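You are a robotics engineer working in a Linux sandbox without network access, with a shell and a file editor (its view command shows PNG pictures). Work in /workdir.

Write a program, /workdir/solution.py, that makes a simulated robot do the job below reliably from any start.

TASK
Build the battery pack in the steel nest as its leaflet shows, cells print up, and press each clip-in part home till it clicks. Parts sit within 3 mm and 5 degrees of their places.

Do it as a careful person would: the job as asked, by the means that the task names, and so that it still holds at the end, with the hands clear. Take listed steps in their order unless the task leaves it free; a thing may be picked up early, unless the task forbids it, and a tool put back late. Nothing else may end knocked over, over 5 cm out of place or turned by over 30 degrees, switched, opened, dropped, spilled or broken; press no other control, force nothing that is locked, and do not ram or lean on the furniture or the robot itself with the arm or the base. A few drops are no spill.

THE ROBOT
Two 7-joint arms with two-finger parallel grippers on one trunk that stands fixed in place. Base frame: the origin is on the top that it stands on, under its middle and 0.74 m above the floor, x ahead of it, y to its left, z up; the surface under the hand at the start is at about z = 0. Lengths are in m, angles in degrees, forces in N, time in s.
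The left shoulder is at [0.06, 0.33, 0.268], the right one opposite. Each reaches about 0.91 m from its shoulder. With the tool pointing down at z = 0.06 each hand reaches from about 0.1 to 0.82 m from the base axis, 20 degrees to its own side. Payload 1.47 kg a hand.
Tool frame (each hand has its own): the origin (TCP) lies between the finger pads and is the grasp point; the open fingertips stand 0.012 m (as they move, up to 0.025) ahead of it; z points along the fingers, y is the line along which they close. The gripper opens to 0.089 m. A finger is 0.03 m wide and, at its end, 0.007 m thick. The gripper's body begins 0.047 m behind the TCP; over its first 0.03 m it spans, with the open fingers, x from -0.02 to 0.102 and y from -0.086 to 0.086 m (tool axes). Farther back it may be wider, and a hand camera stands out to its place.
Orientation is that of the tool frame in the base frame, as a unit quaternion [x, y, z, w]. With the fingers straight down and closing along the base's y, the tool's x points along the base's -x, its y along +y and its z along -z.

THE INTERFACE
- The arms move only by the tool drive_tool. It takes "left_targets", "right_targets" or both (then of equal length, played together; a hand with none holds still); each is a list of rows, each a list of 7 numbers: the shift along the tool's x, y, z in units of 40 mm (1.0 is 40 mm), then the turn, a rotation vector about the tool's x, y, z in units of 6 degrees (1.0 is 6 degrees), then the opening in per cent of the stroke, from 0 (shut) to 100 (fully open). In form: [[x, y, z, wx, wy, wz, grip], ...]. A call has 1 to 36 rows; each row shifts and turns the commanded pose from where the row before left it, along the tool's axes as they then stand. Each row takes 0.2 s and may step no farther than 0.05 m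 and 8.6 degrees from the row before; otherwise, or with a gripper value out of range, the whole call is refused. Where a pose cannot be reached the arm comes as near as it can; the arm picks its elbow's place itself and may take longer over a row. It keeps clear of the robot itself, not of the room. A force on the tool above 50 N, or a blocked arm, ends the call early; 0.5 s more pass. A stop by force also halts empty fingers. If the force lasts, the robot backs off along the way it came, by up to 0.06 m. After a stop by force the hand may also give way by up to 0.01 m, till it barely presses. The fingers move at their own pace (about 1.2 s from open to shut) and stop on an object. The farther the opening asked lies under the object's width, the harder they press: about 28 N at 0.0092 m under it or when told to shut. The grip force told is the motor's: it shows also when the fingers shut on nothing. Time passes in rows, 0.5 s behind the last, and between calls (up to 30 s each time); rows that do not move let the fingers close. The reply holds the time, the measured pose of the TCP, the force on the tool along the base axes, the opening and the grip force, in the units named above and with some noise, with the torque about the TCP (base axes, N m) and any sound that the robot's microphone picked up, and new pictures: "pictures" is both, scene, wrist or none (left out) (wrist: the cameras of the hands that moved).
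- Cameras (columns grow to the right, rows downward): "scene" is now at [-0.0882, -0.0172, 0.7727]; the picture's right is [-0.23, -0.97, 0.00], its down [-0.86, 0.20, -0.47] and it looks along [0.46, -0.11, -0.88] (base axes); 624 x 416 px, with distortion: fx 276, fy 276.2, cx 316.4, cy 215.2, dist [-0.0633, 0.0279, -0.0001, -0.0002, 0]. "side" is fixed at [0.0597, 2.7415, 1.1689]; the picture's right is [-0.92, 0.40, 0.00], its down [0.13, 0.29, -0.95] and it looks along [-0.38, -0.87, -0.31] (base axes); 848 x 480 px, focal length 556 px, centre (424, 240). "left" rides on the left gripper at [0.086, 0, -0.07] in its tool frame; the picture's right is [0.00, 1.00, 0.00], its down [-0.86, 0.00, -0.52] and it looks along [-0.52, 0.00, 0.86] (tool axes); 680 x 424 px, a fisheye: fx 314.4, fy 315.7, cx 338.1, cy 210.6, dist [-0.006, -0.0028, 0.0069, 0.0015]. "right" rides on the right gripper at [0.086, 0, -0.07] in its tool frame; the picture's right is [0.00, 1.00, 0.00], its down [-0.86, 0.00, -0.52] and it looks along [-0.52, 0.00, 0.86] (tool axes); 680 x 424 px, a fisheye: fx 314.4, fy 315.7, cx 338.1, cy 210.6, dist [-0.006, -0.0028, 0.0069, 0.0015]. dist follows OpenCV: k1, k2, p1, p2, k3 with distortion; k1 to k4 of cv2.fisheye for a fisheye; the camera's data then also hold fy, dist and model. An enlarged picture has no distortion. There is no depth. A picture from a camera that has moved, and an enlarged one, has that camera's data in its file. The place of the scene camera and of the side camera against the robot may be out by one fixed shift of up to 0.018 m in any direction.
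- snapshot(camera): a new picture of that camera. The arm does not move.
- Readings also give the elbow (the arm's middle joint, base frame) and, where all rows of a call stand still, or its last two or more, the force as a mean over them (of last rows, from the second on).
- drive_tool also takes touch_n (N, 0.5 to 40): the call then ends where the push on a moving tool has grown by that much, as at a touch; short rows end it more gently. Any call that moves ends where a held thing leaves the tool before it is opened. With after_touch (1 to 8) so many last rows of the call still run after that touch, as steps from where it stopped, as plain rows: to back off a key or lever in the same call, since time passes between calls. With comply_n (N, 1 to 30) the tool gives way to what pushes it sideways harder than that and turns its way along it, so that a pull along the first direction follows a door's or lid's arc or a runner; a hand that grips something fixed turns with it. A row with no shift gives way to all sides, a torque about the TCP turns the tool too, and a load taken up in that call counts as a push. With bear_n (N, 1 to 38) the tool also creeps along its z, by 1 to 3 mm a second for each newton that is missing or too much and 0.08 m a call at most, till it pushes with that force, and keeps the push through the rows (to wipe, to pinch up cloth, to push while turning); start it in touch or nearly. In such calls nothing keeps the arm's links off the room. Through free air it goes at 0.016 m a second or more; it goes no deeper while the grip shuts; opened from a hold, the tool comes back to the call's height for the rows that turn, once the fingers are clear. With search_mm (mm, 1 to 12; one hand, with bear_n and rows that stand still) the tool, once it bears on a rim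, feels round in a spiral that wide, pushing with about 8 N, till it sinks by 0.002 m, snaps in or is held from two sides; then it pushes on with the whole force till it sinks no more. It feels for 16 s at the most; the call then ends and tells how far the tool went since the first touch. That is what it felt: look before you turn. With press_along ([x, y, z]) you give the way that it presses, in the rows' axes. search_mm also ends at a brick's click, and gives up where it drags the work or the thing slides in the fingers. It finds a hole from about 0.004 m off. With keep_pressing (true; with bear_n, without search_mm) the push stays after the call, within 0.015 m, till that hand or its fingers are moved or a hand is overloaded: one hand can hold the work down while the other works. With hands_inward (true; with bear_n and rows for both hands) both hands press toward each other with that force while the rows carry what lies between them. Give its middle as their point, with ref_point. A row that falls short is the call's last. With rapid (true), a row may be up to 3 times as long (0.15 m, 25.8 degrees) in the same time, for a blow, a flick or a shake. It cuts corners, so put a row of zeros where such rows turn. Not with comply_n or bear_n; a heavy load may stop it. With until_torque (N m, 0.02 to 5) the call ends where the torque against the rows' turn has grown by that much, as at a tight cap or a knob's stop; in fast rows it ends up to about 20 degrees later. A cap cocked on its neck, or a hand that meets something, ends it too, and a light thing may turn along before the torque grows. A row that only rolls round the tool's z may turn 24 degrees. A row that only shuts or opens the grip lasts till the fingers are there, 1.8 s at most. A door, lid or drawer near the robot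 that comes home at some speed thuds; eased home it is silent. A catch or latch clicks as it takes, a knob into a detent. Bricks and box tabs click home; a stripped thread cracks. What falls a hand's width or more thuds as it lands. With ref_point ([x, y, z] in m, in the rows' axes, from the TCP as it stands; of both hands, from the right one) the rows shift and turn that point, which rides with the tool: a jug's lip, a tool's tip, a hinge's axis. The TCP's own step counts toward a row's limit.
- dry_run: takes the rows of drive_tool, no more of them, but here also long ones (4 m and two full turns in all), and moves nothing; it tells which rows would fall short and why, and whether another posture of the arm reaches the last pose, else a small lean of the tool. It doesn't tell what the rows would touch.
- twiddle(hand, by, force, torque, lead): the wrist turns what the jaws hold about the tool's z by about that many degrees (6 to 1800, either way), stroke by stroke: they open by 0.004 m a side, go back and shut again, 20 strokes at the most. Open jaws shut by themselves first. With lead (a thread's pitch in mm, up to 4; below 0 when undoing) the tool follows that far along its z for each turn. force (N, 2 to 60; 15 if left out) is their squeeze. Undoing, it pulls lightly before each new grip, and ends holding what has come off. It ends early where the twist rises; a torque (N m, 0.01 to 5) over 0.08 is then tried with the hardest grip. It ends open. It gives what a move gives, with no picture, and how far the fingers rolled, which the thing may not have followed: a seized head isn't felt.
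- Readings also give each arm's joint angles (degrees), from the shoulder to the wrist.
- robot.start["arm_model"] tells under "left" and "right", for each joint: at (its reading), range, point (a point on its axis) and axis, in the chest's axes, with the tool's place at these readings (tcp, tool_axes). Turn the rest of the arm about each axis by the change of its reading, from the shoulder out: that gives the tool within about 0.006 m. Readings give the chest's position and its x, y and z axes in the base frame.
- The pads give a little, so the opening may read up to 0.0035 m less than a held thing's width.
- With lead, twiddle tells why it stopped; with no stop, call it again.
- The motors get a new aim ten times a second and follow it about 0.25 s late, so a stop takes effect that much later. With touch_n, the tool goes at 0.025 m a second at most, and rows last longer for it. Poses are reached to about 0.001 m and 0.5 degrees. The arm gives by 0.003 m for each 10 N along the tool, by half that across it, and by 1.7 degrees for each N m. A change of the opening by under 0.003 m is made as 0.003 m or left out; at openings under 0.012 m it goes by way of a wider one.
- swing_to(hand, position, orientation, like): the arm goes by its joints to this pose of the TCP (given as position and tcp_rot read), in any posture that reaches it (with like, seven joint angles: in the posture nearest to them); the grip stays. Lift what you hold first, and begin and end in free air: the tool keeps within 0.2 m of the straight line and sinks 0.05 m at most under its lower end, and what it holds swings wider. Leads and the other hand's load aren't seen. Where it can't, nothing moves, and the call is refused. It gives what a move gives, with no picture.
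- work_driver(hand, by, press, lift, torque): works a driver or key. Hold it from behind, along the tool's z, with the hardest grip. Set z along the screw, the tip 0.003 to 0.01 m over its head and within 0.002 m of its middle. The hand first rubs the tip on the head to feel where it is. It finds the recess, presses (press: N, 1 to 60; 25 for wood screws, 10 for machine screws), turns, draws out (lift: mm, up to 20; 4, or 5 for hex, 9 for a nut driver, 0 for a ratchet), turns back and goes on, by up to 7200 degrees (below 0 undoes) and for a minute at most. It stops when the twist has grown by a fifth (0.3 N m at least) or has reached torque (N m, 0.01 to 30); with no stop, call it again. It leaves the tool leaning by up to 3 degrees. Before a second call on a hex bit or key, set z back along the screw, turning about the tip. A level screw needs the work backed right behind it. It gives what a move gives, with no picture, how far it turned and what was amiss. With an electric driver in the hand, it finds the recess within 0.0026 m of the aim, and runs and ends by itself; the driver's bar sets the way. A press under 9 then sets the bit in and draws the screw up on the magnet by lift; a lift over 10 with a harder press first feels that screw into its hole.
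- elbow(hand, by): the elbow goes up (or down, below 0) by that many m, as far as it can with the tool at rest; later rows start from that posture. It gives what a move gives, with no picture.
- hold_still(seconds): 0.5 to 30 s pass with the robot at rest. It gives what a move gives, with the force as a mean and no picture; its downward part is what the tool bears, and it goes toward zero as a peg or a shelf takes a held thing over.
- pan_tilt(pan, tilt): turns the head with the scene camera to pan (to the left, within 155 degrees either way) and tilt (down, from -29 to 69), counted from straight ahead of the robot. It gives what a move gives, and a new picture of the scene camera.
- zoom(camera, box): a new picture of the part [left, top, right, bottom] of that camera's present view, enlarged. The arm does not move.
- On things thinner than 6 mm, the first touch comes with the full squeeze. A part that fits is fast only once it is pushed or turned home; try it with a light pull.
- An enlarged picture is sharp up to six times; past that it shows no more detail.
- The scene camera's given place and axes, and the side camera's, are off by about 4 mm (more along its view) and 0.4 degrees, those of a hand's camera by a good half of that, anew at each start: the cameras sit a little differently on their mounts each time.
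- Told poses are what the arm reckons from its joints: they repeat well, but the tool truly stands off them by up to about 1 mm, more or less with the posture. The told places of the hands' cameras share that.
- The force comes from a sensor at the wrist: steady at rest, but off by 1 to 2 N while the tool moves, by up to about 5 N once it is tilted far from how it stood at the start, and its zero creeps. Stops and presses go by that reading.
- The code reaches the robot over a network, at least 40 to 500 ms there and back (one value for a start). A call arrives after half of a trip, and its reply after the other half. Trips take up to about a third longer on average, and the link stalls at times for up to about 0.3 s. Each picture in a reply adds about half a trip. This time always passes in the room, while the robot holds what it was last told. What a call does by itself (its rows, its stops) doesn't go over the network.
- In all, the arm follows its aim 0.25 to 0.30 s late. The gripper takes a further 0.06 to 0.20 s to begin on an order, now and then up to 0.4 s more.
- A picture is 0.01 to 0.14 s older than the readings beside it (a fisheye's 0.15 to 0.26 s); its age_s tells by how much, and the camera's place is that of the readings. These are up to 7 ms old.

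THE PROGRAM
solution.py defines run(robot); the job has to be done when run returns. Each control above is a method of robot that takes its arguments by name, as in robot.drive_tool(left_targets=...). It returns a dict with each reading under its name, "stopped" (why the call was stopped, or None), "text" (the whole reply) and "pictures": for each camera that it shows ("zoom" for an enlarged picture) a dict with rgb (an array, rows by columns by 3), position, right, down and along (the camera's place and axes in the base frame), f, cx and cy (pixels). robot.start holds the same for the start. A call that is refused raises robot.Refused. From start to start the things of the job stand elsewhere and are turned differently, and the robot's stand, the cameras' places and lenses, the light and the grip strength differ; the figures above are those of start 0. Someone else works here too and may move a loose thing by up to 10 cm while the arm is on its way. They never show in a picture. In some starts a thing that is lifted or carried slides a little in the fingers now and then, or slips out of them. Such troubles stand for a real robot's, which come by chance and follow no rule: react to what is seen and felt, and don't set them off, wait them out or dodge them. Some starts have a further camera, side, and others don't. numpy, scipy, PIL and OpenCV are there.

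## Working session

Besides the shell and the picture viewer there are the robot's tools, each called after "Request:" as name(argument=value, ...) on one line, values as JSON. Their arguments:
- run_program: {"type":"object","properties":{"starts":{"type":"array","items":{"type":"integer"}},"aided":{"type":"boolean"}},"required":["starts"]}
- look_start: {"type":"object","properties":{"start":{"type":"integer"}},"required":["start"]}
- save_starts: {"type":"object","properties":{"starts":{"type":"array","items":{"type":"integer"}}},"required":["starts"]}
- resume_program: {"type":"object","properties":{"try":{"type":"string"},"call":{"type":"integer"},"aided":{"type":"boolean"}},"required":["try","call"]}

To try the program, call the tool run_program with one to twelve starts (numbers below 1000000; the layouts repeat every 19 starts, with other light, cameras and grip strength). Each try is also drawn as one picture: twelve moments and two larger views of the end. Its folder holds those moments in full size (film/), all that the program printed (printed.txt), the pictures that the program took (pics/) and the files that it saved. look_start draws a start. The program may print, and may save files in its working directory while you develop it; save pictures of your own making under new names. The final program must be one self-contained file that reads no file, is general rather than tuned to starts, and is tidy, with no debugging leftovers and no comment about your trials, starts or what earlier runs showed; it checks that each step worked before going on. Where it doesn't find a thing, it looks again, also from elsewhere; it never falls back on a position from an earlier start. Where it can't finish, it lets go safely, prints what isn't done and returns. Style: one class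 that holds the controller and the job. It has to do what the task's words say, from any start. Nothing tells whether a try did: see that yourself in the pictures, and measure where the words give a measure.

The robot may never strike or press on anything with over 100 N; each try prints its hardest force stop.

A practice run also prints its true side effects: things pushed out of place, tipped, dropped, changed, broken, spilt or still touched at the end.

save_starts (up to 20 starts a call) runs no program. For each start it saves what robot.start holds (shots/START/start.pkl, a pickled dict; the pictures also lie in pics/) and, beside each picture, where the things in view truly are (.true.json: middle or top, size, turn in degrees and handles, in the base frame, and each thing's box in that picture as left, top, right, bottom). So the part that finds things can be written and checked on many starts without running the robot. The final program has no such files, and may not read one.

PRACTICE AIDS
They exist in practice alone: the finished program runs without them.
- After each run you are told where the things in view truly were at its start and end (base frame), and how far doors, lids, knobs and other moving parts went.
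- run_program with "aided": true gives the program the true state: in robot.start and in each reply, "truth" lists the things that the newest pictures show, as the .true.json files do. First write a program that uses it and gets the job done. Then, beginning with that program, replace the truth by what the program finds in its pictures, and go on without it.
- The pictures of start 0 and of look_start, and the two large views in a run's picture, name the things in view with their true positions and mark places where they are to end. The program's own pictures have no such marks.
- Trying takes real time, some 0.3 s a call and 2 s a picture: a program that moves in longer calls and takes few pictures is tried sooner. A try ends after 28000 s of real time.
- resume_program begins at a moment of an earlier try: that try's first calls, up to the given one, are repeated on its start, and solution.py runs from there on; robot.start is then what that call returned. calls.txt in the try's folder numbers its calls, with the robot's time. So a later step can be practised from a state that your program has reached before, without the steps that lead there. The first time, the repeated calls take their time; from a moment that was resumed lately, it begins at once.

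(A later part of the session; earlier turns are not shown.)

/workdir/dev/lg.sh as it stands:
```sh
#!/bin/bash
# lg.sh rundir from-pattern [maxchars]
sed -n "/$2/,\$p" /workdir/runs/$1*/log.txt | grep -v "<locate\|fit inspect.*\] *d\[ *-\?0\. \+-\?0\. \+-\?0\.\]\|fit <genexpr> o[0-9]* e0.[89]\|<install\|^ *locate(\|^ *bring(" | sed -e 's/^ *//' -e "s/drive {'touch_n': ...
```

Request:
run_program(starts=[101,107,108,109,110,111,112,113,114,115], aided=true)

```text
start 101: the program ran to its end; ended at 1809 s after 1076 calls; force stops 0; side effects: none; picture: runs/043_start101/film.png
truly, at the start (base frame, m): pack chassis middle [0.164, 0.087, 0.023], turned 77.0 degrees; pack cell middle [0.165, -0.26, 0.013], turned -15.0 degrees; spacer pad middle [0.38, -0.221, 0.01], turned 89.0 degrees; pack cell middle [0.296, -0.426, 0.01], turned -170.0 degrees; protection board middle [0.397, -0.29, 0.021], turned -90.0 degrees; tab bridge middle [0.14, -0.392, 0.013], turned 168.0 degrees; terminal block middle [0.38, -0.421, 0.011], turned -90.0 degrees; fuse middle [0.278, -0.371, 0.011], turned -142.0 degrees; pack cover middle [0.332, -0.017, 0.023], turned -91.0 degrees; terminal cap middle [0.427, -0.417, 0.011], turned -40.0 degrees; pack leaflet middle [0.582, -0.202, 0.133], turned -87.0 degrees; pack kit board middle [0.285, -0.13, 0.008], turned -90.0 degrees; work t-shirt middle [0.084, -0.594, 0.046], its own corners (two of the hem, then the upper outer ends) [[0.042, -0.691, 0.002], [0.06, -0.66, 0.002], [0.124, -0.691, 0.031], [0.11, -0.689, 0.004]], the middle of its top edge [0.106, -0.535, 0.079], 12% lying open; assembly nest middle [0.22, -0.13, 0.018], turned -90.0 degrees; folded work t-shirt middle [0.074, -0.879, 0.029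], turned -89.0 degrees; folded work t-shirt middle [0.091, -0.874, 0.009], turned -91.0 degrees
truly, at the end (base frame, m): pack chassis middle [0.221, -0.129, 0.038], turned -90.0 degrees; pack cell middle [0.221, -0.104, 0.051], turned -90.0 degrees; spacer pad middle [0.221, -0.101, 0.043], turned 91.0 degrees; pack cell middle [0.221, -0.104, 0.036], turned -90.0 degrees; protection board middle [0.221, -0.177, 0.039], turned -90.0 degrees; terminal block middle [0.221, -0.185, 0.053], turned 90.0 degrees; fuse middle [0.221, -0.168, 0.047], turned 89.0 degrees; pack cover middle [0.221, -0.129, 0.046], turned -90.0 degrees; terminal cap middle [0.221, -0.185, 0.068], turned -89.0 degrees; work t-shirt middle [0.086, -0.587, 0.039], its own corners (two of the hem, then the upper outer ends) [[0.042, -0.691, 0.002], [0.06, -0.66, 0.002], [0.131, -0.688, 0.038], [0.11, -0.69, 0.004]], the middle of its top edge [0.115, -0.513, 0.043], 14% lying open; folded work t-shirt middle [0.074, -0.879, 0.029], turned -89.0 degrees; folded work t-shirt middle [0.091, -0.874, 0.009], turned -91.0 degrees; burnt anvil middle [0.335, 0.47, 0.014], turned -90.0 degrees; stop bar middle [0.243, 0.35, 0.096], turned -90.0 degrees; upper die shoe middle [0.237, 0.35, 0.073], turned -90.0 degrees
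{5: (1, -5, 0), 9: (4, 0, 0)}
calls 1074 real 2812s home 10 clicks 6

start 107: the program ran to its end; ended at 2115 s after 1305 calls; force stops 0; side effects: none; picture: runs/043_start107/film.png
truly, at the start (base frame, m): pack chassis middle [0.233, 0.085, 0.023], turned -4.0 degrees; pack cell middle [0.149, -0.25, 0.009], turned 138.0 degrees; spacer pad middle [0.457, -0.054, 0.01], turned -7.0 degrees; pack cell middle [0.299, -0.241, 0.013], turned -90.0 degrees; protection board middle [0.447, -0.24, 0.021], turned -90.0 degrees; tab bridge middle [0.172, -0.368, 0.009], turned -109.0 degrees; terminal block middle [0.304, -0.368, 0.011], turned -90.0 degrees; fuse middle [0.383, -0.352, 0.011], turned -30.0 degrees; pack cover middle [0.413, 0.105, 0.023], turned -13.0 degrees; terminal cap middle [0.496, -0.357, 0.01], turned -134.0 degrees; pack leaflet middle [0.658, -0.152, 0.133], turned -87.0 degrees; pack kit board middle [0.335, -0.08, 0.008], turned -90.0 degrees; new anvil middle [0.365, 0.25, 0.019], turned -90.0 degrees; assembly nest middle [0.27, -0.08, 0.018], turned -90.0 degrees; anvil holder middle [0.365, 0.25, 0.005], turned -90.0 degrees; stop bar middle [0.293, 0.4, 0.096], turned -90.0 degrees
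truly, at the end (base frame, m): pack chassis middle [0.271, -0.079, 0.038], turned -90.0 degrees; pack cell middle [0.271, -0.054, 0.051], turned -90.0 degrees; spacer pad middle [0.271, -0.051, 0.043], turned -90.0 degrees; pack cell middle [0.271, -0.054, 0.036], turned -90.0 degrees; protection board middle [0.271, -0.127, 0.039], turned -90.0 degrees; tab bridge middle [0.271, -0.102, 0.043], turned -90.0 degrees; terminal block middle [0.271, -0.135, 0.053], turned -89.0 degrees; fuse middle [0.271, -0.118, 0.047], turned 90.0 degrees; pack cover middle [0.271, -0.079, 0.046], turned -90.0 degrees; terminal cap middle [0.271, -0.135, 0.068], turned 91.0 degrees; folded work t-shirt middle [0.124, -0.829, 0.029], turned -89.0 degrees; work t-shirt middle [0.134, -0.544, 0.046], its own corners (two of the hem, then the upper outer ends) [[0.092, -0.641, 0.002], [0.11, -0.61, 0.002], [0.173, -0.641, 0.031], [0.16, -0.639, 0.004]], the middle of its top edge [0.156, -0.485, 0.079], 12% lying open; folded work t-shirt middle [0.141, -0.824, 0.009], turned -91.0 degrees; stop bar middle [0.293, 0.4, 0.096], turned -90.0 degrees; upper die shoe middle [0.287, 0.4, 0.073], turned -90.0 degrees; knurled nut middle [0.242, 0.4, 0.055], turned -90.0 degrees
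{5: (1, -5, 0), 9: (12, 6, -8)}
calls 1305 real 2573s home 10 clicks 6

start 108: the program ran to its end; ended at 1845 s after 1119 calls; force stops 0; side effects: none; picture: runs/043_start108/film.png
truly, at the start (base frame, m): pack chassis middle [0.253, 0.069, 0.023], turned -166.0 degrees; pack cell middle [0.174, -0.157, 0.011], turned 126.0 degrees; spacer pad middle [0.414, -0.059, 0.01], turned 52.0 degrees; pack cell middle [0.299, -0.241, 0.013], turned -90.0 degrees; protection board middle [0.447, -0.24, 0.021], turned -90.0 degrees; tab bridge middle [0.264, -0.329, 0.013], turned 77.0 degrees; terminal block middle [0.325, -0.356, 0.014], turned -101.0 degrees; fuse middle [0.394, -0.366, 0.008], turned -95.0 degrees; pack cover middle [0.426, 0.143, 0.023], turned 78.0 degrees; terminal cap middle [0.466, -0.349, 0.014], turned -73.0 degrees; pack kit board middle [0.335, -0.08, 0.008], turned -90.0 degrees; assembly nest middle [0.27, -0.08, 0.018], turned -90.0 degrees; new anvil middle [0.365, 0.25, 0.019], turned -90.0 degrees; anvil holder middle [0.365, 0.25, 0.005], turned -90.0 degrees; pack leaflet middle [0.644, -0.104, 0.133], turned -98.0 degrees; stop bar middle [0.293, 0.4, 0.096], turned -90.0 degrees
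truly, at the end (base frame, m): pack chassis middle [0.271, -0.079, 0.038], turned -90.0 degrees; pack cell middle [0.271, -0.054, 0.051], turned -90.0 degrees; spacer pad middle [0.272, -0.05, 0.043], turned 90.0 degrees; pack cell middle [0.272, -0.053, 0.036], turned -90.0 degrees; protection board middle [0.271, -0.127, 0.039], turned -90.0 degrees; tab bridge middle [0.271, -0.101, 0.043], turned -90.0 degrees; terminal block middle [0.271, -0.135, 0.053], turned -90.0 degrees; fuse middle [0.271, -0.118, 0.047], turned 90.0 degrees; pack cover middle [0.271, -0.079, 0.046], turned -90.0 degrees; terminal cap middle [0.271, -0.135, 0.068], turned -89.0 degrees; folded work t-shirt middle [0.124, -0.829, 0.029], turned -89.0 degrees; work t-shirt middle [0.134, -0.544, 0.046], its own corners (two of the hem, then the upper outer ends) [[0.092, -0.641, 0.002], [0.11, -0.61, 0.002], [0.174, -0.641, 0.031], [0.16, -0.639, 0.004]], the middle of its top edge [0.156, -0.485, 0.079], 12% lying open; folded work t-shirt middle [0.141, -0.824, 0.009], turned -91.0 degrees; stop bar middle [0.293, 0.4, 0.096], turned -90.0 degrees; upper die shoe middle [0.287, 0.4, 0.073], turned -90.0 degrees; knurled nut middle [0.242, 0.4, 0.055], turned -90.0 degrees
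{3: (1, -5, 0), 7: (-4.5, 0, 0)}
calls 1119 real 2299s home 10 clicks 6

start 109: the program ran to its end; ended at 2110 s after 1172 calls; force stops 0; side effects: none; picture: runs/043_start109/film.png
truly, at the start (base frame, m): pack chassis middle [0.263, 0.209, 0.022], turned 52.0 degrees; pack cell middle [0.185, -0.233, 0.013], turned 37.0 degrees; spacer pad middle [0.395, -0.143, 0.01], turned 78.0 degrees; pack cell middle [0.299, -0.241, 0.013], turned -90.0 degrees; protection board middle [0.447, -0.24, 0.021], turned -90.0 degrees; tab bridge middle [0.199, -0.401, 0.005], turned 153.0 degrees; terminal block middle [0.328, -0.332, 0.014], turned -156.0 degrees; fuse middle [0.351, -0.365, 0.007], turned -90.0 degrees; pack cover middle [0.405, 0.009, 0.023], turned 62.0 degrees; terminal cap middle [0.475, -0.342, 0.014], turned 21.0 degrees; pack leaflet middle [0.65, -0.111, 0.133], turned -83.0 degrees; pack kit board middle [0.335, -0.08, 0.008], turned -90.0 degrees; assembly nest middle [0.27, -0.08, 0.018], turned -90.0 degrees; new anvil middle [0.365, 0.25, 0.019], turned -90.0 degrees; anvil holder middle [0.365, 0.25, 0.005], turned -90.0 degrees; work t-shirt middle [0.134, -0.544, 0.046], its own corners (two of the hem, then the upper outer ends) [[0.092, -0.641, 0.002], [0.11, -0.61, 0.002], [0.173, -0.641, 0.031], [0.16, -0.639, 0.004]], the middle of its top edge [0.156, -0.485, 0.079], 12% lying open
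truly, at the end (base frame, m): pack chassis middle [0.271, -0.079, 0.038], turned -90.0 degrees; pack cell middle [0.271, -0.054, 0.051], turned -90.0 degrees; spacer pad middle [0.271, -0.05, 0.043], turned 90.0 degrees; pack cell middle [0.271, -0.053, 0.036], turned -90.0 degrees; protection board middle [0.272, -0.127, 0.039], turned -90.0 degrees; tab bridge middle [0.271, -0.101, 0.043], turned -90.0 degrees; terminal block middle [0.272, -0.135, 0.053], turned 90.0 degrees; fuse middle [0.272, -0.118, 0.048], turned 90.0 degrees; pack cover middle [0.271, -0.079, 0.046], turned -90.0 degrees; terminal cap middle [0.272, -0.135, 0.068], turned 90.0 degrees; folded work t-shirt middle [0.124, -0.829, 0.029], turned -89.0 degrees; work t-shirt middle [0.134, -0.544, 0.046], its own corners (two of the hem, then the upper outer ends) [[0.092, -0.641, 0.002], [0.11, -0.61, 0.002], [0.173, -0.641, 0.031], [0.16, -0.639, 0.004]], the middle of its top edge [0.156, -0.485, 0.079], 12% lying open; folded work t-shirt middle [0.141, -0.824, 0.009], turned -91.0 degrees; stop bar middle [0.293, 0.4, 0.096], turned -90.0 degrees; upper die shoe middle [0.287, 0.4, 0.073], turned -90.0 degrees; knurled nut middle [0.242, 0.4, 0.055], turned -90.0 degrees
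{5: (4, 0, 0), 9: (12, 6, -8)}
calls 1172 real 2550s home 10 clicks 6

start 110: the program ran to its end; ended at 906 s after 436 calls; force stops 0; side effects: none; picture: runs/043_start110/film.png
truly, at the start (base frame, m): pack chassis middle [0.233, -0.012, 0.023], turned -108.0 degrees; pack cell middle [0.151, -0.473, 0.01], turned -146.0 degrees; spacer pad middle [0.376, -0.352, 0.01], turned -179.0 degrees; pack cell middle [0.299, -0.441, 0.013], turned -90.0 degrees; protection board middle [0.447, -0.44, 0.021], turned -90.0 degrees; tab bridge middle [0.099, -0.583, 0.005], turned -107.0 degrees; terminal block middle [0.426, -0.515, 0.014], turned 163.0 degrees; fuse middle [0.301, -0.511, 0.011], turned -138.0 degrees; pack cover middle [0.428, -0.194, 0.023], turned -115.0 degrees; terminal cap middle [0.301, -0.554, 0.014], turned -85.0 degrees; work t-shirt middle [0.134, -0.744, 0.046], its own corners (two of the hem, then the upper outer ends) [[0.092, -0.841, 0.002], [0.11, -0.81, 0.002], [0.174, -0.841, 0.031], [0.16, -0.839, 0.004]], the middle of its top edge [0.156, -0.685, 0.079], 12% lying open; new anvil middle [0.365, 0.05, 0.019], turned -90.0 degrees; anvil holder middle [0.365, 0.05, 0.005], turned -90.0 degrees; stop bar middle [0.293, 0.2, 0.096], turned -90.0 degrees; upper die shoe middle [0.287, 0.2, 0.073], turned -90.0 degrees; knurled nut middle [0.242, 0.2, 0.055], turned -90.0 degrees
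truly, at the end (base frame, m): pack chassis middle [0.271, -0.28, 0.038], turned -90.0 degrees; pack cell middle [0.151, -0.473, 0.01], turned -146.0 degrees; spacer pad middle [0.319, -0.271, 0.02], turned -90.0 degrees; pack cell middle [0.27, -0.255, 0.036], turned -90.0 degrees; protection board middle [0.271, -0.328, 0.039], turned -90.0 degrees; tab bridge middle [0.099, -0.583, 0.005], turned -107.0 degrees; terminal block middle [0.426, -0.515, 0.014], turned 164.0 degrees; fuse middle [0.301, -0.511, 0.011], turned -138.0 degrees; pack cover middle [0.428, -0.194, 0.023], turned -115.0 degrees; terminal cap middle [0.302, -0.554, 0.014], turned -85.0 degrees; work t-shirt middle [0.134, -0.744, 0.046], its own corners (two of the hem, then the upper outer ends) [[0.092, -0.841, 0.002], [0.11, -0.81, 0.002], [0.174, -0.841, 0.031], [0.16, -0.839, 0.004]], the middle of its top edge [0.156, -0.685, 0.079], 12% lying open; folded work t-shirt middle [0.124, -1.029, 0.029], turned -89.0 degrees; folded work t-shirt middle [0.141, -1.024, 0.009], turned -91.0 degrees
{2: (0, 4, 0), 9: (1, -5, 0)}
Not done ['spacer pad', 'cell', 'tab bridge', 'terminal block', 'fuse', 'cover', 'terminal cap']
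calls 436 real 1206s home 3 clicks 1

start 111: the program ran to its end; ended at 1665 s after 980 calls; force stops 0; side effects: none; picture: runs/043_start111/film.png
truly, at the start (base frame, m): pack chassis middle [0.246, 0.18, 0.023], turned 47.0 degrees; pack cell middle [0.16, -0.122, 0.01], turned -148.0 degrees; spacer pad middle [0.37, -0.208, 0.018], turned 83.0 degrees; pack cell middle [0.299, -0.241, 0.013], turned -90.0 degrees; protection board middle [0.447, -0.24, 0.021], turned -90.0 degrees; tab bridge middle [0.259, -0.33, 0.013], turned -135.0 degrees; terminal block middle [0.367, -0.33, 0.025], turned -90.0 degrees; fuse middle [0.429, -0.306, 0.011], turned 84.0 degrees; pack cover middle [0.456, -0.034, 0.023], turned -114.0 degrees; terminal cap middle [0.422, -0.355, 0.014], turned -25.0 degrees; pack kit board middle [0.335, -0.08, 0.008], turned -90.0 degrees; assembly nest middle [0.27, -0.08, 0.018], turned -90.0 degrees; pack leaflet middle [0.657, -0.148, 0.133], turned -84.0 degrees; new anvil middle [0.365, 0.25, 0.019], turned -90.0 degrees; anvil holder middle [0.365, 0.25, 0.005], turned -90.0 degrees; work t-shirt middle [0.134, -0.544, 0.046], its own corners (two of the hem, then the upper outer ends) [[0.092, -0.641, 0.002], [0.11, -0.61, 0.002], [0.174, -0.641, 0.031], [0.16, -0.639, 0.004]], the middle of its top edge [0.156, -0.485, 0.079], 12% lying open
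truly, at the end (base frame, m): pack chassis middle [0.271, -0.079, 0.038], turned -90.0 degrees; pack cell middle [0.271, -0.054, 0.051], turned -90.0 degrees; spacer pad middle [0.271, -0.051, 0.043], turned 90.0 degrees; pack cell middle [0.27, -0.054, 0.036], turned -90.0 degrees; protection board middle [0.271, -0.127, 0.039], turned -90.0 degrees; tab bridge middle [0.271, -0.101, 0.043], turned -90.0 degrees; terminal block middle [0.271, -0.135, 0.053], turned -90.0 degrees; fuse middle [0.271, -0.118, 0.047], turned 90.0 degrees; pack cover middle [0.271, -0.079, 0.046], turned -90.0 degrees; terminal cap middle [0.271, -0.135, 0.068], turned 90.0 degrees; folded work t-shirt middle [0.124, -0.829, 0.029], turned -89.0 degrees; work t-shirt middle [0.134, -0.544, 0.046], its own corners (two of the hem, then the upper outer ends) [[0.092, -0.641, 0.002], [0.11, -0.61, 0.002], [0.174, -0.641, 0.031], [0.16, -0.639, 0.004]], the middle of its top edge [0.156, -0.485, 0.079], 12% lying open; folded work t-shirt middle [0.141, -0.824, 0.009], turned -91.0 degrees; stop bar middle [0.293, 0.4, 0.096], turned -90.0 degrees; upper die shoe middle [0.287, 0.4, 0.073], turned -90.0 degrees; knurled nut middle [0.242, 0.4, 0.055], turned -90.0 degrees
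{4: 'far', 9: (12, 6, -8)}
calls 980 real 2079s home 10 clicks 6

start 112: the program ran to its end; ended at 2036 s after 1013 calls; force stops 0; side effects: none; picture: runs/043_start112/film.png
truly, at the start (base frame, m): pack chassis middle [0.177, -0.005, 0.022], turned 33.0 degrees; pack cell middle [0.108, -0.468, 0.005], turned -131.0 degrees; spacer pad middle [0.433, -0.265, 0.01], turned 45.0 degrees; pack cell middle [0.299, -0.341, 0.013], turned -90.0 degrees; protection board middle [0.447, -0.34, 0.021], turned -90.0 degrees; tab bridge middle [0.062, -0.221, 0.005], turned 30.0 degrees; terminal block middle [0.313, -0.406, 0.014], turned -156.0 degrees; fuse middle [0.398, -0.463, 0.009], turned -90.0 degrees; pack cover middle [0.34, 0.025, 0.023], turned -90.0 degrees; terminal cap middle [0.34, -0.469, 0.011], turned -117.0 degrees; work t-shirt middle [0.134, -0.644, 0.046], its own corners (two of the hem, then the upper outer ends) [[0.092, -0.741, 0.002], [0.11, -0.71, 0.002], [0.173, -0.741, 0.031], [0.16, -0.739, 0.004]], the middle of its top edge [0.156, -0.585, 0.079], 12% lying open; pack kit board middle [0.335, -0.18, 0.008], turned -90.0 degrees; assembly nest middle [0.27, -0.18, 0.018], turned -90.0 degrees; new anvil middle [0.365, 0.15, 0.019], turned -90.0 degrees; pack leaflet middle [0.626, -0.202, 0.133], turned -93.0 degrees; anvil holder middle [0.365, 0.15, 0.005], turned -90.0 degrees
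truly, at the end (base frame, m): pack chassis middle [0.271, -0.179, 0.038], turned -90.0 degrees; pack cell middle [0.271, -0.154, 0.051], turned -90.0 degrees; spacer pad middle [0.272, -0.151, 0.043], turned 90.0 degrees; pack cell middle [0.271, -0.154, 0.036], turned -90.0 degrees; protection board middle [0.272, -0.227, 0.039], turned -90.0 degrees; tab bridge middle [0.272, -0.201, 0.043], turned -89.0 degrees; terminal block middle [0.272, -0.235, 0.053], turned -91.0 degrees; fuse middle [0.272, -0.218, 0.047], turned 90.0 degrees; pack cover middle [0.271, -0.179, 0.046], turned -90.0 degrees; terminal cap middle [0.272, -0.235, 0.068], turned -90.0 degrees; work t-shirt middle [0.134, -0.644, 0.046], its own corners (two of the hem, then the upper outer ends) [[0.092, -0.741, 0.002], [0.11, -0.71, 0.002], [0.173, -0.741, 0.031], [0.16, -0.739, 0.004]], the middle of its top edge [0.156, -0.585, 0.079], 12% lying open; folded work t-shirt middle [0.124, -0.929, 0.029], turned -89.0 degrees; folded work t-shirt middle [0.141, -0.924, 0.009], turned -91.0 degrees
{2: (0, 4, 0), 7: (4, 0, 0)}
calls 1013 real 2357s home 10 clicks 6

start 113: the program ran to its end; ended at 3151 s after 1819 calls; force stops 0; side effects: none; picture: runs/043_start113/film.png
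truly, at the start (base frame, m): pack chassis middle [0.293, -0.074, 0.023], turned 9.0 degrees; pack cell middle [0.197, -0.456, 0.013], turned -57.0 degrees; spacer pad middle [0.431, -0.149, 0.01], turned 161.0 degrees; pack cell middle [0.299, -0.441, 0.013], turned -90.0 degrees; protection board middle [0.447, -0.44, 0.021], turned -90.0 degrees; tab bridge middle [0.062, -0.479, 0.005], turned 96.0 degrees; terminal block middle [0.178, -0.304, 0.011], turned -179.0 degrees; fuse middle [0.326, -0.56, 0.011], turned -109.0 degrees; pack cover middle [0.404, -0.31, 0.023], turned 49.0 degrees; terminal cap middle [0.418, -0.556, 0.014], turned -44.0 degrees; new anvil middle [0.365, 0.05, 0.019], turned -90.0 degrees; work t-shirt middle [0.134, -0.744, 0.046], its own corners (two of the hem, then the upper outer ends) [[0.092, -0.841, 0.002], [0.11, -0.81, 0.002], [0.173, -0.841, 0.031], [0.16, -0.839, 0.004]], the middle of its top edge [0.156, -0.685, 0.079], 12% lying open; anvil holder middle [0.365, 0.05, 0.005], turned -90.0 degrees; stop bar middle [0.293, 0.2, 0.096], turned -90.0 degrees; upper die shoe middle [0.287, 0.2, 0.073], turned -90.0 degrees; knurled nut middle [0.242, 0.2, 0.055], turned -90.0 degrees
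truly, at the end (base frame, m): pack chassis middle [0.271, -0.28, 0.038], turned -90.0 degrees; pack cell middle [0.271, -0.255, 0.051], turned -90.0 degrees; spacer pad middle [0.271, -0.251, 0.043], turned 90.0 degrees; pack cell middle [0.271, -0.255, 0.036], turned -90.0 degrees; protection board middle [0.271, -0.328, 0.039], turned -90.0 degrees; tab bridge middle [0.271, -0.302, 0.043], turned -90.0 degrees; terminal block middle [0.271, -0.336, 0.052], turned 90.0 degrees; fuse middle [0.271, -0.319, 0.047], turned 91.0 degrees; pack cover middle [0.271, -0.28, 0.046], turned -90.0 degrees; terminal cap middle [0.271, -0.336, 0.068], turned -90.0 degrees; work t-shirt middle [0.134, -0.744, 0.046], its own corners (two of the hem, then the upper outer ends) [[0.092, -0.841, 0.002], [0.11, -0.81, 0.002], [0.173, -0.841, 0.03], [0.16, -0.839, 0.004]], the middle of its top edge [0.156, -0.685, 0.079], 12% lying open; folded work t-shirt middle [0.124, -1.029, 0.029], turned -89.0 degrees; folded work t-shirt middle [0.141, -1.024, 0.009], turned -91.0 degrees
{4: (0, 4, 0), 8: (4, 0, 0)}
calls 1819 real 4016s home 10 clicks 6

start 114: the program ran to its end; ended at 2220 s after 1087 calls; force stops 0; side effects: none; picture: runs/043_start114/film.png
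truly, at the start (base frame, m): pack chassis middle [0.26, 0.115, 0.023], turned -90.0 degrees; pack cell middle [0.242, -0.384, 0.009], turned -169.0 degrees; spacer pad middle [0.379, -0.159, 0.01], turned -165.0 degrees; pack cell middle [0.299, -0.241, 0.013], turned -90.0 degrees; protection board middle [0.447, -0.24, 0.021], turned -90.0 degrees; tab bridge middle [0.127, -0.209, 0.005], turned 111.0 degrees; terminal block middle [0.324, -0.327, 0.014], turned 154.0 degrees; fuse middle [0.411, -0.355, 0.011], turned -96.0 degrees; pack cover middle [0.437, 0.092, 0.023], turned 149.0 degrees; terminal cap middle [0.447, -0.315, 0.014], turned 17.0 degrees; work t-shirt middle [0.134, -0.544, 0.046], its own corners (two of the hem, then the upper outer ends) [[0.092, -0.641, 0.002], [0.11, -0.61, 0.002], [0.173, -0.641, 0.031], [0.16, -0.639, 0.004]], the middle of its top edge [0.156, -0.485, 0.079], 12% lying open; new anvil middle [0.365, 0.25, 0.019], turned -90.0 degrees; pack leaflet middle [0.643, -0.128, 0.133], turned -86.0 degrees; pack kit board middle [0.335, -0.08, 0.008], turned -90.0 degrees; folded work t-shirt middle [0.124, -0.829, 0.029], turned -89.0 degrees; anvil holder middle [0.365, 0.25, 0.005], turned -90.0 degrees
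truly, at the end (base frame, m): pack chassis middle [0.271, -0.079, 0.038], turned -90.0 degrees; pack cell middle [0.271, -0.053, 0.036], turned -90.0 degrees; spacer pad middle [0.271, -0.051, 0.043], turned 91.0 degrees; pack cell middle [0.271, -0.054, 0.051], turned -90.0 degrees; protection board middle [0.271, -0.127, 0.039], turned -90.0 degrees; terminal block middle [0.271, -0.135, 0.053], turned -90.0 degrees; fuse middle [0.271, -0.118, 0.048], turned 90.0 degrees; pack cover middle [0.271, -0.079, 0.046], turned -90.0 degrees; terminal cap middle [0.271, -0.135, 0.068], turned 90.0 degrees; folded work t-shirt middle [0.124, -0.829, 0.029], turned -89.0 degrees; work t-shirt middle [0.134, -0.544, 0.046], its own corners (two of the hem, then the upper outer ends) [[0.092, -0.641, 0.002], [0.11, -0.61, 0.002], [0.173, -0.641, 0.031], [0.16, -0.639, 0.004]], the middle of its top edge [0.156, -0.485, 0.079], 12% lying open; folded work t-shirt middle [0.141, -0.824, 0.009], turned -91.0 degrees; stop bar middle [0.293, 0.4, 0.096], turned -90.0 degrees; upper die shoe middle [0.287, 0.4, 0.073], turned -90.0 degrees; knurled nut middle [0.242, 0.4, 0.055], turned -90.0 degrees; burnt anvil middle [0.385, 0.52, 0.014], turned -90.0 degrees
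{2: (12, 6, -8), 9: 'far'}
calls 1087 real 2536s home 10 clicks 6

start 115: the program ran to its end; ended at 1872 s after 1116 calls; force stops 0; side effects: none; picture: runs/043_start115/film.png
truly, at the start (base frame, m): pack chassis middle [0.217, 0.191, 0.023], turned -117.0 degrees; pack cell middle [0.143, -0.141, 0.005], turned -84.0 degrees; spacer pad middle [0.384, -0.214, 0.018], turned -84.0 degrees; pack cell middle [0.299, -0.241, 0.013], turned -90.0 degrees; protection board middle [0.447, -0.24, 0.021], turned -90.0 degrees; tab bridge middle [0.245, -0.277, 0.013], turned -71.0 degrees; terminal block middle [0.388, -0.368, 0.012], turned -90.0 degrees; fuse middle [0.346, -0.305, 0.011], turned 43.0 degrees; pack cover middle [0.451, 0.055, 0.023], turned 80.0 degrees; terminal cap middle [0.5, -0.35, 0.01], turned 121.0 degrees; pack leaflet middle [0.648, -0.05, 0.133], turned -88.0 degrees; pack kit board middle [0.335, -0.08, 0.008], turned -90.0 degrees; new anvil middle [0.365, 0.25, 0.019], turned -90.0 degrees; anvil holder middle [0.365, 0.25, 0.005], turned -90.0 degrees; assembly nest middle [0.27, -0.08, 0.018], turned -90.0 degrees; die leaflet middle [0.604, 0.4, 0.133], turned -90.0 degrees
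truly, at the end (base frame, m): pack chassis middle [0.271, -0.079, 0.038], turned -90.0 degrees; pack cell middle [0.27, -0.054, 0.036], turned -90.0 degrees; spacer pad middle [0.271, -0.051, 0.043], turned -90.0 degrees; pack cell middle [0.271, -0.054, 0.051], turned -90.0 degrees; protection board middle [0.271, -0.127, 0.039], turned -90.0 degrees; tab bridge middle [0.271, -0.101, 0.043], turned -90.0 degrees; terminal block middle [0.271, -0.135, 0.053], turned 90.0 degrees; fuse middle [0.384, -0.687, 0.01], turned -170.0 degrees; pack cover middle [0.451, 0.055, 0.023], turned 80.0 degrees; terminal cap middle [0.501, -0.35, 0.01], turned 120.0 degrees; folded work t-shirt middle [0.124, -0.829, 0.029], turned -89.0 degrees; work t-shirt middle [0.134, -0.544, 0.046], its own corners (two of the hem, then the upper outer ends) [[0.092, -0.641, 0.002], [0.11, -0.61, 0.002], [0.174, -0.641, 0.031], [0.16, -0.639, 0.004]], the middle of its top edge [0.156, -0.485, 0.079], 12% lying open; folded work t-shirt middle [0.141, -0.824, 0.009], turned -91.0 degrees; stop bar middle [0.293, 0.4, 0.096], turned -90.0 degrees; upper die shoe middle [0.287, 0.4, 0.073], turned -90.0 degrees; knurled nut middle [0.242, 0.4, 0.055], turned -90.0 degrees
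{2: (12, 6, -8), 8: (0, 0, 5)}
Not done ['fuse', 'cover', 'terminal cap']
calls 1111 real 2159s home 7 clicks 3
```

```bash
cd /workdir/dev; wc -l src/*; ./lg.sh 043_start110 "^install(spacer pad" 9000 | grep -v "dry:\|ELBOW\|identify o[0-9]* e0.[0-4]"
```

```text
    78 src/00_geometry.py
   296 src/10_shapes.py
   119 src/15_grips.py
   131 src/20_pictures.py
    22 src/30_class.py
   270 src/40_arm.py
    90 src/50_camera.py
   139 src/55_match.py
   201 src/60_find.py
   160 src/70_plan.py
   263 src/80_handle.py
   161 src/90_job.py
  1930 total
install(spacer pad) @307 t900
identify o038 e0.80 c0.99 ev0.49 st1 [72. 105.9 0.5]r[-0.2 0.1 91.1] mk-0.0
best_plan(spacer pad) -> right SEAT cost1.8 w36.0 lean0/0 tip[0. 0. 0.5]
pick(spacer pad) @315 t919
#316 drive {} p[430.5 -292.2 94.7] F[0. 0.2 -0.1] gap43.1 g0 
fit pick o039 e0.88 c0.98 ev0.52 st1 [72. 105.9 0.5]r[-0.2 0.1 91.1] d[0. 0. 0.5]
#323 t2.5 p[375.8 -352. 31.8] F[-0.2 0.4 -0.1] gap43.1 g0 TOUCH 
feel(right) -> 2.60
#325 drive {} p[376.7 -351.9 32.8] F[0.5 -0.4 2.7] gap31.2 g7 
<measure_load -> True [-0.7 -0.1 25.8]r[180. 0.1 0.5]
#330 drive {} p[306.2 -255.5 93.] F[0.5 0.2 -0.5] gap28.4 g0 stopped in row 18 (right hand): the held thing left the tool; the commanded pose is now the measured one 
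fit sight o041 e0.78 c0.92 ev1.00 st0 [-0.1 0.9 15.7]r[0. 0. -0.] d[0.9 0.1 0.7]
fit <genexpr> o042 e0.64 c0.00 ev0.24 st1 [-27.4 0.1 54.4]r[-1.4 0.2 179.8] d[-0.1 -0.2 0.1]
<measure_load -> False [-5.4 0. 26.7]r[179.8 0.1 -1.]
<bring -> False
put_away() @339 t976
<bring -> False
follow_nest() @340 t978
fit measure_nest o043 e0.79 c0.81 ev1.02 st1 [-0.4 0.6 -0.2]r[0. -0. 0.] d[0.6 0.4 -0.2]
<follow_nest -> None [0. 0. 0.]r[0. 0. 0.]
leaves_pack_in_view(spacer pad) @354 t1005
spot(spacer pad) -> False [-8.9 46.2 11.4]r[-2.4 24.7 175.7]
identify o044 e0.89 c1.00 ev0.59 st1 [-8.6 50.6 14.8]r[142.7 0. 0.3] mk-0.0
<leaves_pack_in_view -> True
reseat_pack() @366 t1029
follow_nest() @366 t1029
fit measure_nest o045 e0.79 c0.88 ev1.11 st3 [0.1 0.2 -0.4]r[-0. 0. 0.] d[0.2 -0.1 -0.4]
<follow_nest -> None [0. 0. 0.]r[0. 0. 0.]
inspect(chassis) @378 t1048
fit inspect o046 e0.81 c0.88 ev2.63 st10 [-0.2 0.2 15.7]r[-0. -0. 0.]
<inspect -> None [-0.2 0.2 0.7]r[-0. -0. 0.] off0.3,0.7
<reseat_pack -> True
identify o047 e0.91 c1.00 ev0.55 st3 [-8.8 48.1 12.1]r[-0.1 58.1 170.3] mk-0.0
best_plan(spacer pad) -> None
identify o048 e0.95 c0.95 ev1.68 st2 [-86.2 157.9 0.1]r[0.1 0.2 -25.1] mk-0.0
identify o049 e0.92 c1.00 ev0.58 st1 [-8.8 47.8 11.7]r[-0.3 -58.4 -170.2] mk-0.0
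best_plan(spacer pad) -> None
identify o050 e0.95 c0.97 ev1.66 st1 [-86. 158.3 -0.1]r[0.2 0.1 -25.] mk-0.0
identify o051 e0.91 c1.00 ev0.56 st8 [-9.4 50.2 14.7]r[142.7 0.1 -0.4] mk-0.0
best_plan(spacer pad) -> None
identify o052 e0.95 c0.96 ev1.55 st24 [-86.2 158.2 0.2]r[0.1 0. -25.] mk-0.0
park(right) -> True
```

```bash
cd /workdir/dev; cat src/90_job*
```

```text
    # -------------------------------------------------------------------------------- the job

    def off_seat(self, part):
        """How far each of the part's corners is from its place."""
        shape, seat = part.shape, self.pack() @ part.seat
        offs = [carry(twin, shape.corners) - carry(seat, shape.corners) for twin in alike(part.kind, part.pose)]
        return min(offs, key=norm)

    def in_seat(self, part, allowance=0):
        """Whether the part lies in its seat; a clip-in part may still have to be pressed."""
        if part.pose is None:
            return False
        off = self.off_seat(part)
        sideways = norm(off[:, :2], axis=1)
        if part.kind in SETTING_FORCE:
            sideways *= 1 - 0.03 * part.shape.corners[:, 2]
        return sideways.max() < 2.8 + allowance and off[:, 2].max() < SLACK[part.kind] + 1.2 + allowance

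    def inspect(self, part):
        """Measures the part in the pack against the nest, from two sides. It has no pose then if it isn't there."""
        shape, seat, views = part.shape, self.pack() @ part.seat, []
        pack = placed(self.built(), self.pack()) + placed(shape.solids, seat)
        part.pose, part.last_seen = None, carry(seat, shape.middle[None])[0]
        for attempt in range(4):
            views += filter(None, [self.look_at(part.last_seen, max(70, shape.size / 2 + 25), 230, 35, views)])
            if attempt == 0 or not views:
                continue
            aligned = self.fit(SHAPES["nest"], self.nest, views[-2:], pack, 4, FIXED, MOUNT_PLAY).views
            starts, slack = [shifted(seat, rise * Z) for rise in (0, 2, 4, 7)], (1.5, 1.5, 2, 3, 3, 3)
            match = max((self.fit(shape, start, aligned, self.scenery(), 2.5, slack, FIXED) for start in starts),
                        key=lambda match: match.evidence)
            if match.edges > 0.6 and match.colour > 0.45:
                part.pose = match.pose
            if part.pose is not None or match.edges < 0.35:
                return

    def look_closer(self, part):
        """Inspects a part that was found just off its seat, before it is taken out again for nothing."""
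        found = part.pose
        if self.in_seat(part, allowance=2) and not self.in_seat(part):
            self.inspect(part)
            part.pose = part.pose if self.in_seat(part) else found

    def secure(self, part, clicks):
        """Presses the part if it stands in its socket and hasn't clicked since that count. True if it is home then."""
        if part.clips and self.clicks <= clicks and self.in_seat(part):
            self.press(part)
            self.inspect(part)
        if part.clips:
            part.home = self.clicks > clicks or self.in_seat(part) and self.off_seat(part)[:, 2].mean() < 1
        else:
            part.home = self.in_seat(part)
        if part.home:
            part.pose = self.pack() @ part.seat
        return part.home

    def neighbours(self, part):
        """The loose parts that are thought to lie near this one."""
        loose = [other for other in self.parts if other is not part and not other.home and other.pose is not None]
        return [other for other in loose if norm(self.middle_of(other) - self.middle_of(part))
                < 60 + (other.shape.size + part.shape.size) / 2]

    def install(self, part):
        """Brings the part into its seat, by way of other places if need be, and makes sure that it is home."""
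        blocked, grips = 0, grips_on(part)
        for _ in range(16):
            if blocked > 2 or not self.locate(part):
                break
            self.look_closer(part)
            if self.secure(part, self.clicks):
                break
            if part.pose is None:
                continue
            plan, lying, clicks = self.best_plan(part, grips), part.pose, self.clicks
            if plan is None:
                blocked += 1
                for other in self.neighbours(part):
                    self.locate(other)
                continue
            if not self.move(part, plan) or plan.goal.final and norm(self.off_seat(part)[:, :2].mean(0)) > 1.8:
                self.follow_nest()
            if self.in_seat(part, allowance=2):
                self.inspect(part)
                if self.secure(part, clicks):
                    break
            if plan.goal.final and part.pose is not lying and self.built() and self.leaves_pack_in_view(part):
                blocked += not self.reseat_pack()
        return part.home

    def leaves_pack_in_view(self, part):
        """Looks where the part has got to. False if it is the cover and may be lying on the pack."""
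        seen = self.find_nearby(part)
        return part.kind != "cover" or seen and not self.in_seat(part, allowance=100)

    def reseat_pack(self):
        """Sets the pack so far back into the nest if it has been pushed out. True if it is seen in its seat then.

        For this it counts as one part, taken by its chassis, together with a part that rides on it.
        """
        self.follow_nest()
        parts, pack = self.parts, new_part(*STEPS[0])
        pack.shape, pack.bearing = shape_of(self.built()), self.pack()
        self.parts = [pack] + [part for part in parts if not part.home]
        self.inspect(pack)
        if not self.secure(pack, self.clicks) and self.find_nearby(pack):
            places = [(part, part.seat if part.home else inv(pack.pose) @ part.pose)
                      for part in parts if part.pose is not None]
            aboard = [(part, place) for part, place in places if norm((place - part.seat)[:3, 3]) < 12]
            pack.shape = shape_of([body for part, place in aboard for body in placed(part.shape.solids, place)])
            for part, _ in aboard:
                part.pose = None
            self.install(pack)
            for part, place in aboard:
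                part.pose = (self.pack() if pack.pose is None else pack.pose) @ place
        self.parts = parts
        return pack.home

    def clicks_missing(self):
        return sum(part.clips and part.home for part in self.parts) > self.clicks

    def refasten(self):
        """If something was heard to pop off, presses the clip-in parts again, the latest first, till it is back."""
        for part in reversed(self.parts):
            if self.popped and self.clicks_missing() and part.clips and part.home:
                self.press(part)
        self.popped = False

    def build(self):
        """Finds everything and then installs the parts in the leaflet's order, as long as each one gets home."""
        if not self.find_kit():
            return
        for part in self.survey(self.parts):
            self.locate(part)
        for part in self.parts:
            if not self.install(part):
                return
            self.refasten()
        self.parts[0].home = self.reseat_pack()

    def stand_clear(self):
        """Sets down whatever is still held and takes the hand away from the work."""
        if self.load:
            self.put_away()
        if self.working:
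            self.park(self.working)

    def run(self):
        """Does the job and leaves the hands empty and clear, however far it got."""
        for stage in (self.build, self.stand_clear):
            try:
                stage()
            except (self.robot.Refused, ValueError) as trouble:
                print("Stopped:", trouble)
        left = [part.kind for part in self.parts if not part.home]
        if self.clicks_missing():
            left.append("a clip-in part that isn't clicked home")
        print("Not done: " + ", ".join(left) if left else "The pack is built.")


def run(robot):
    PackBuilder(robot).run()
```

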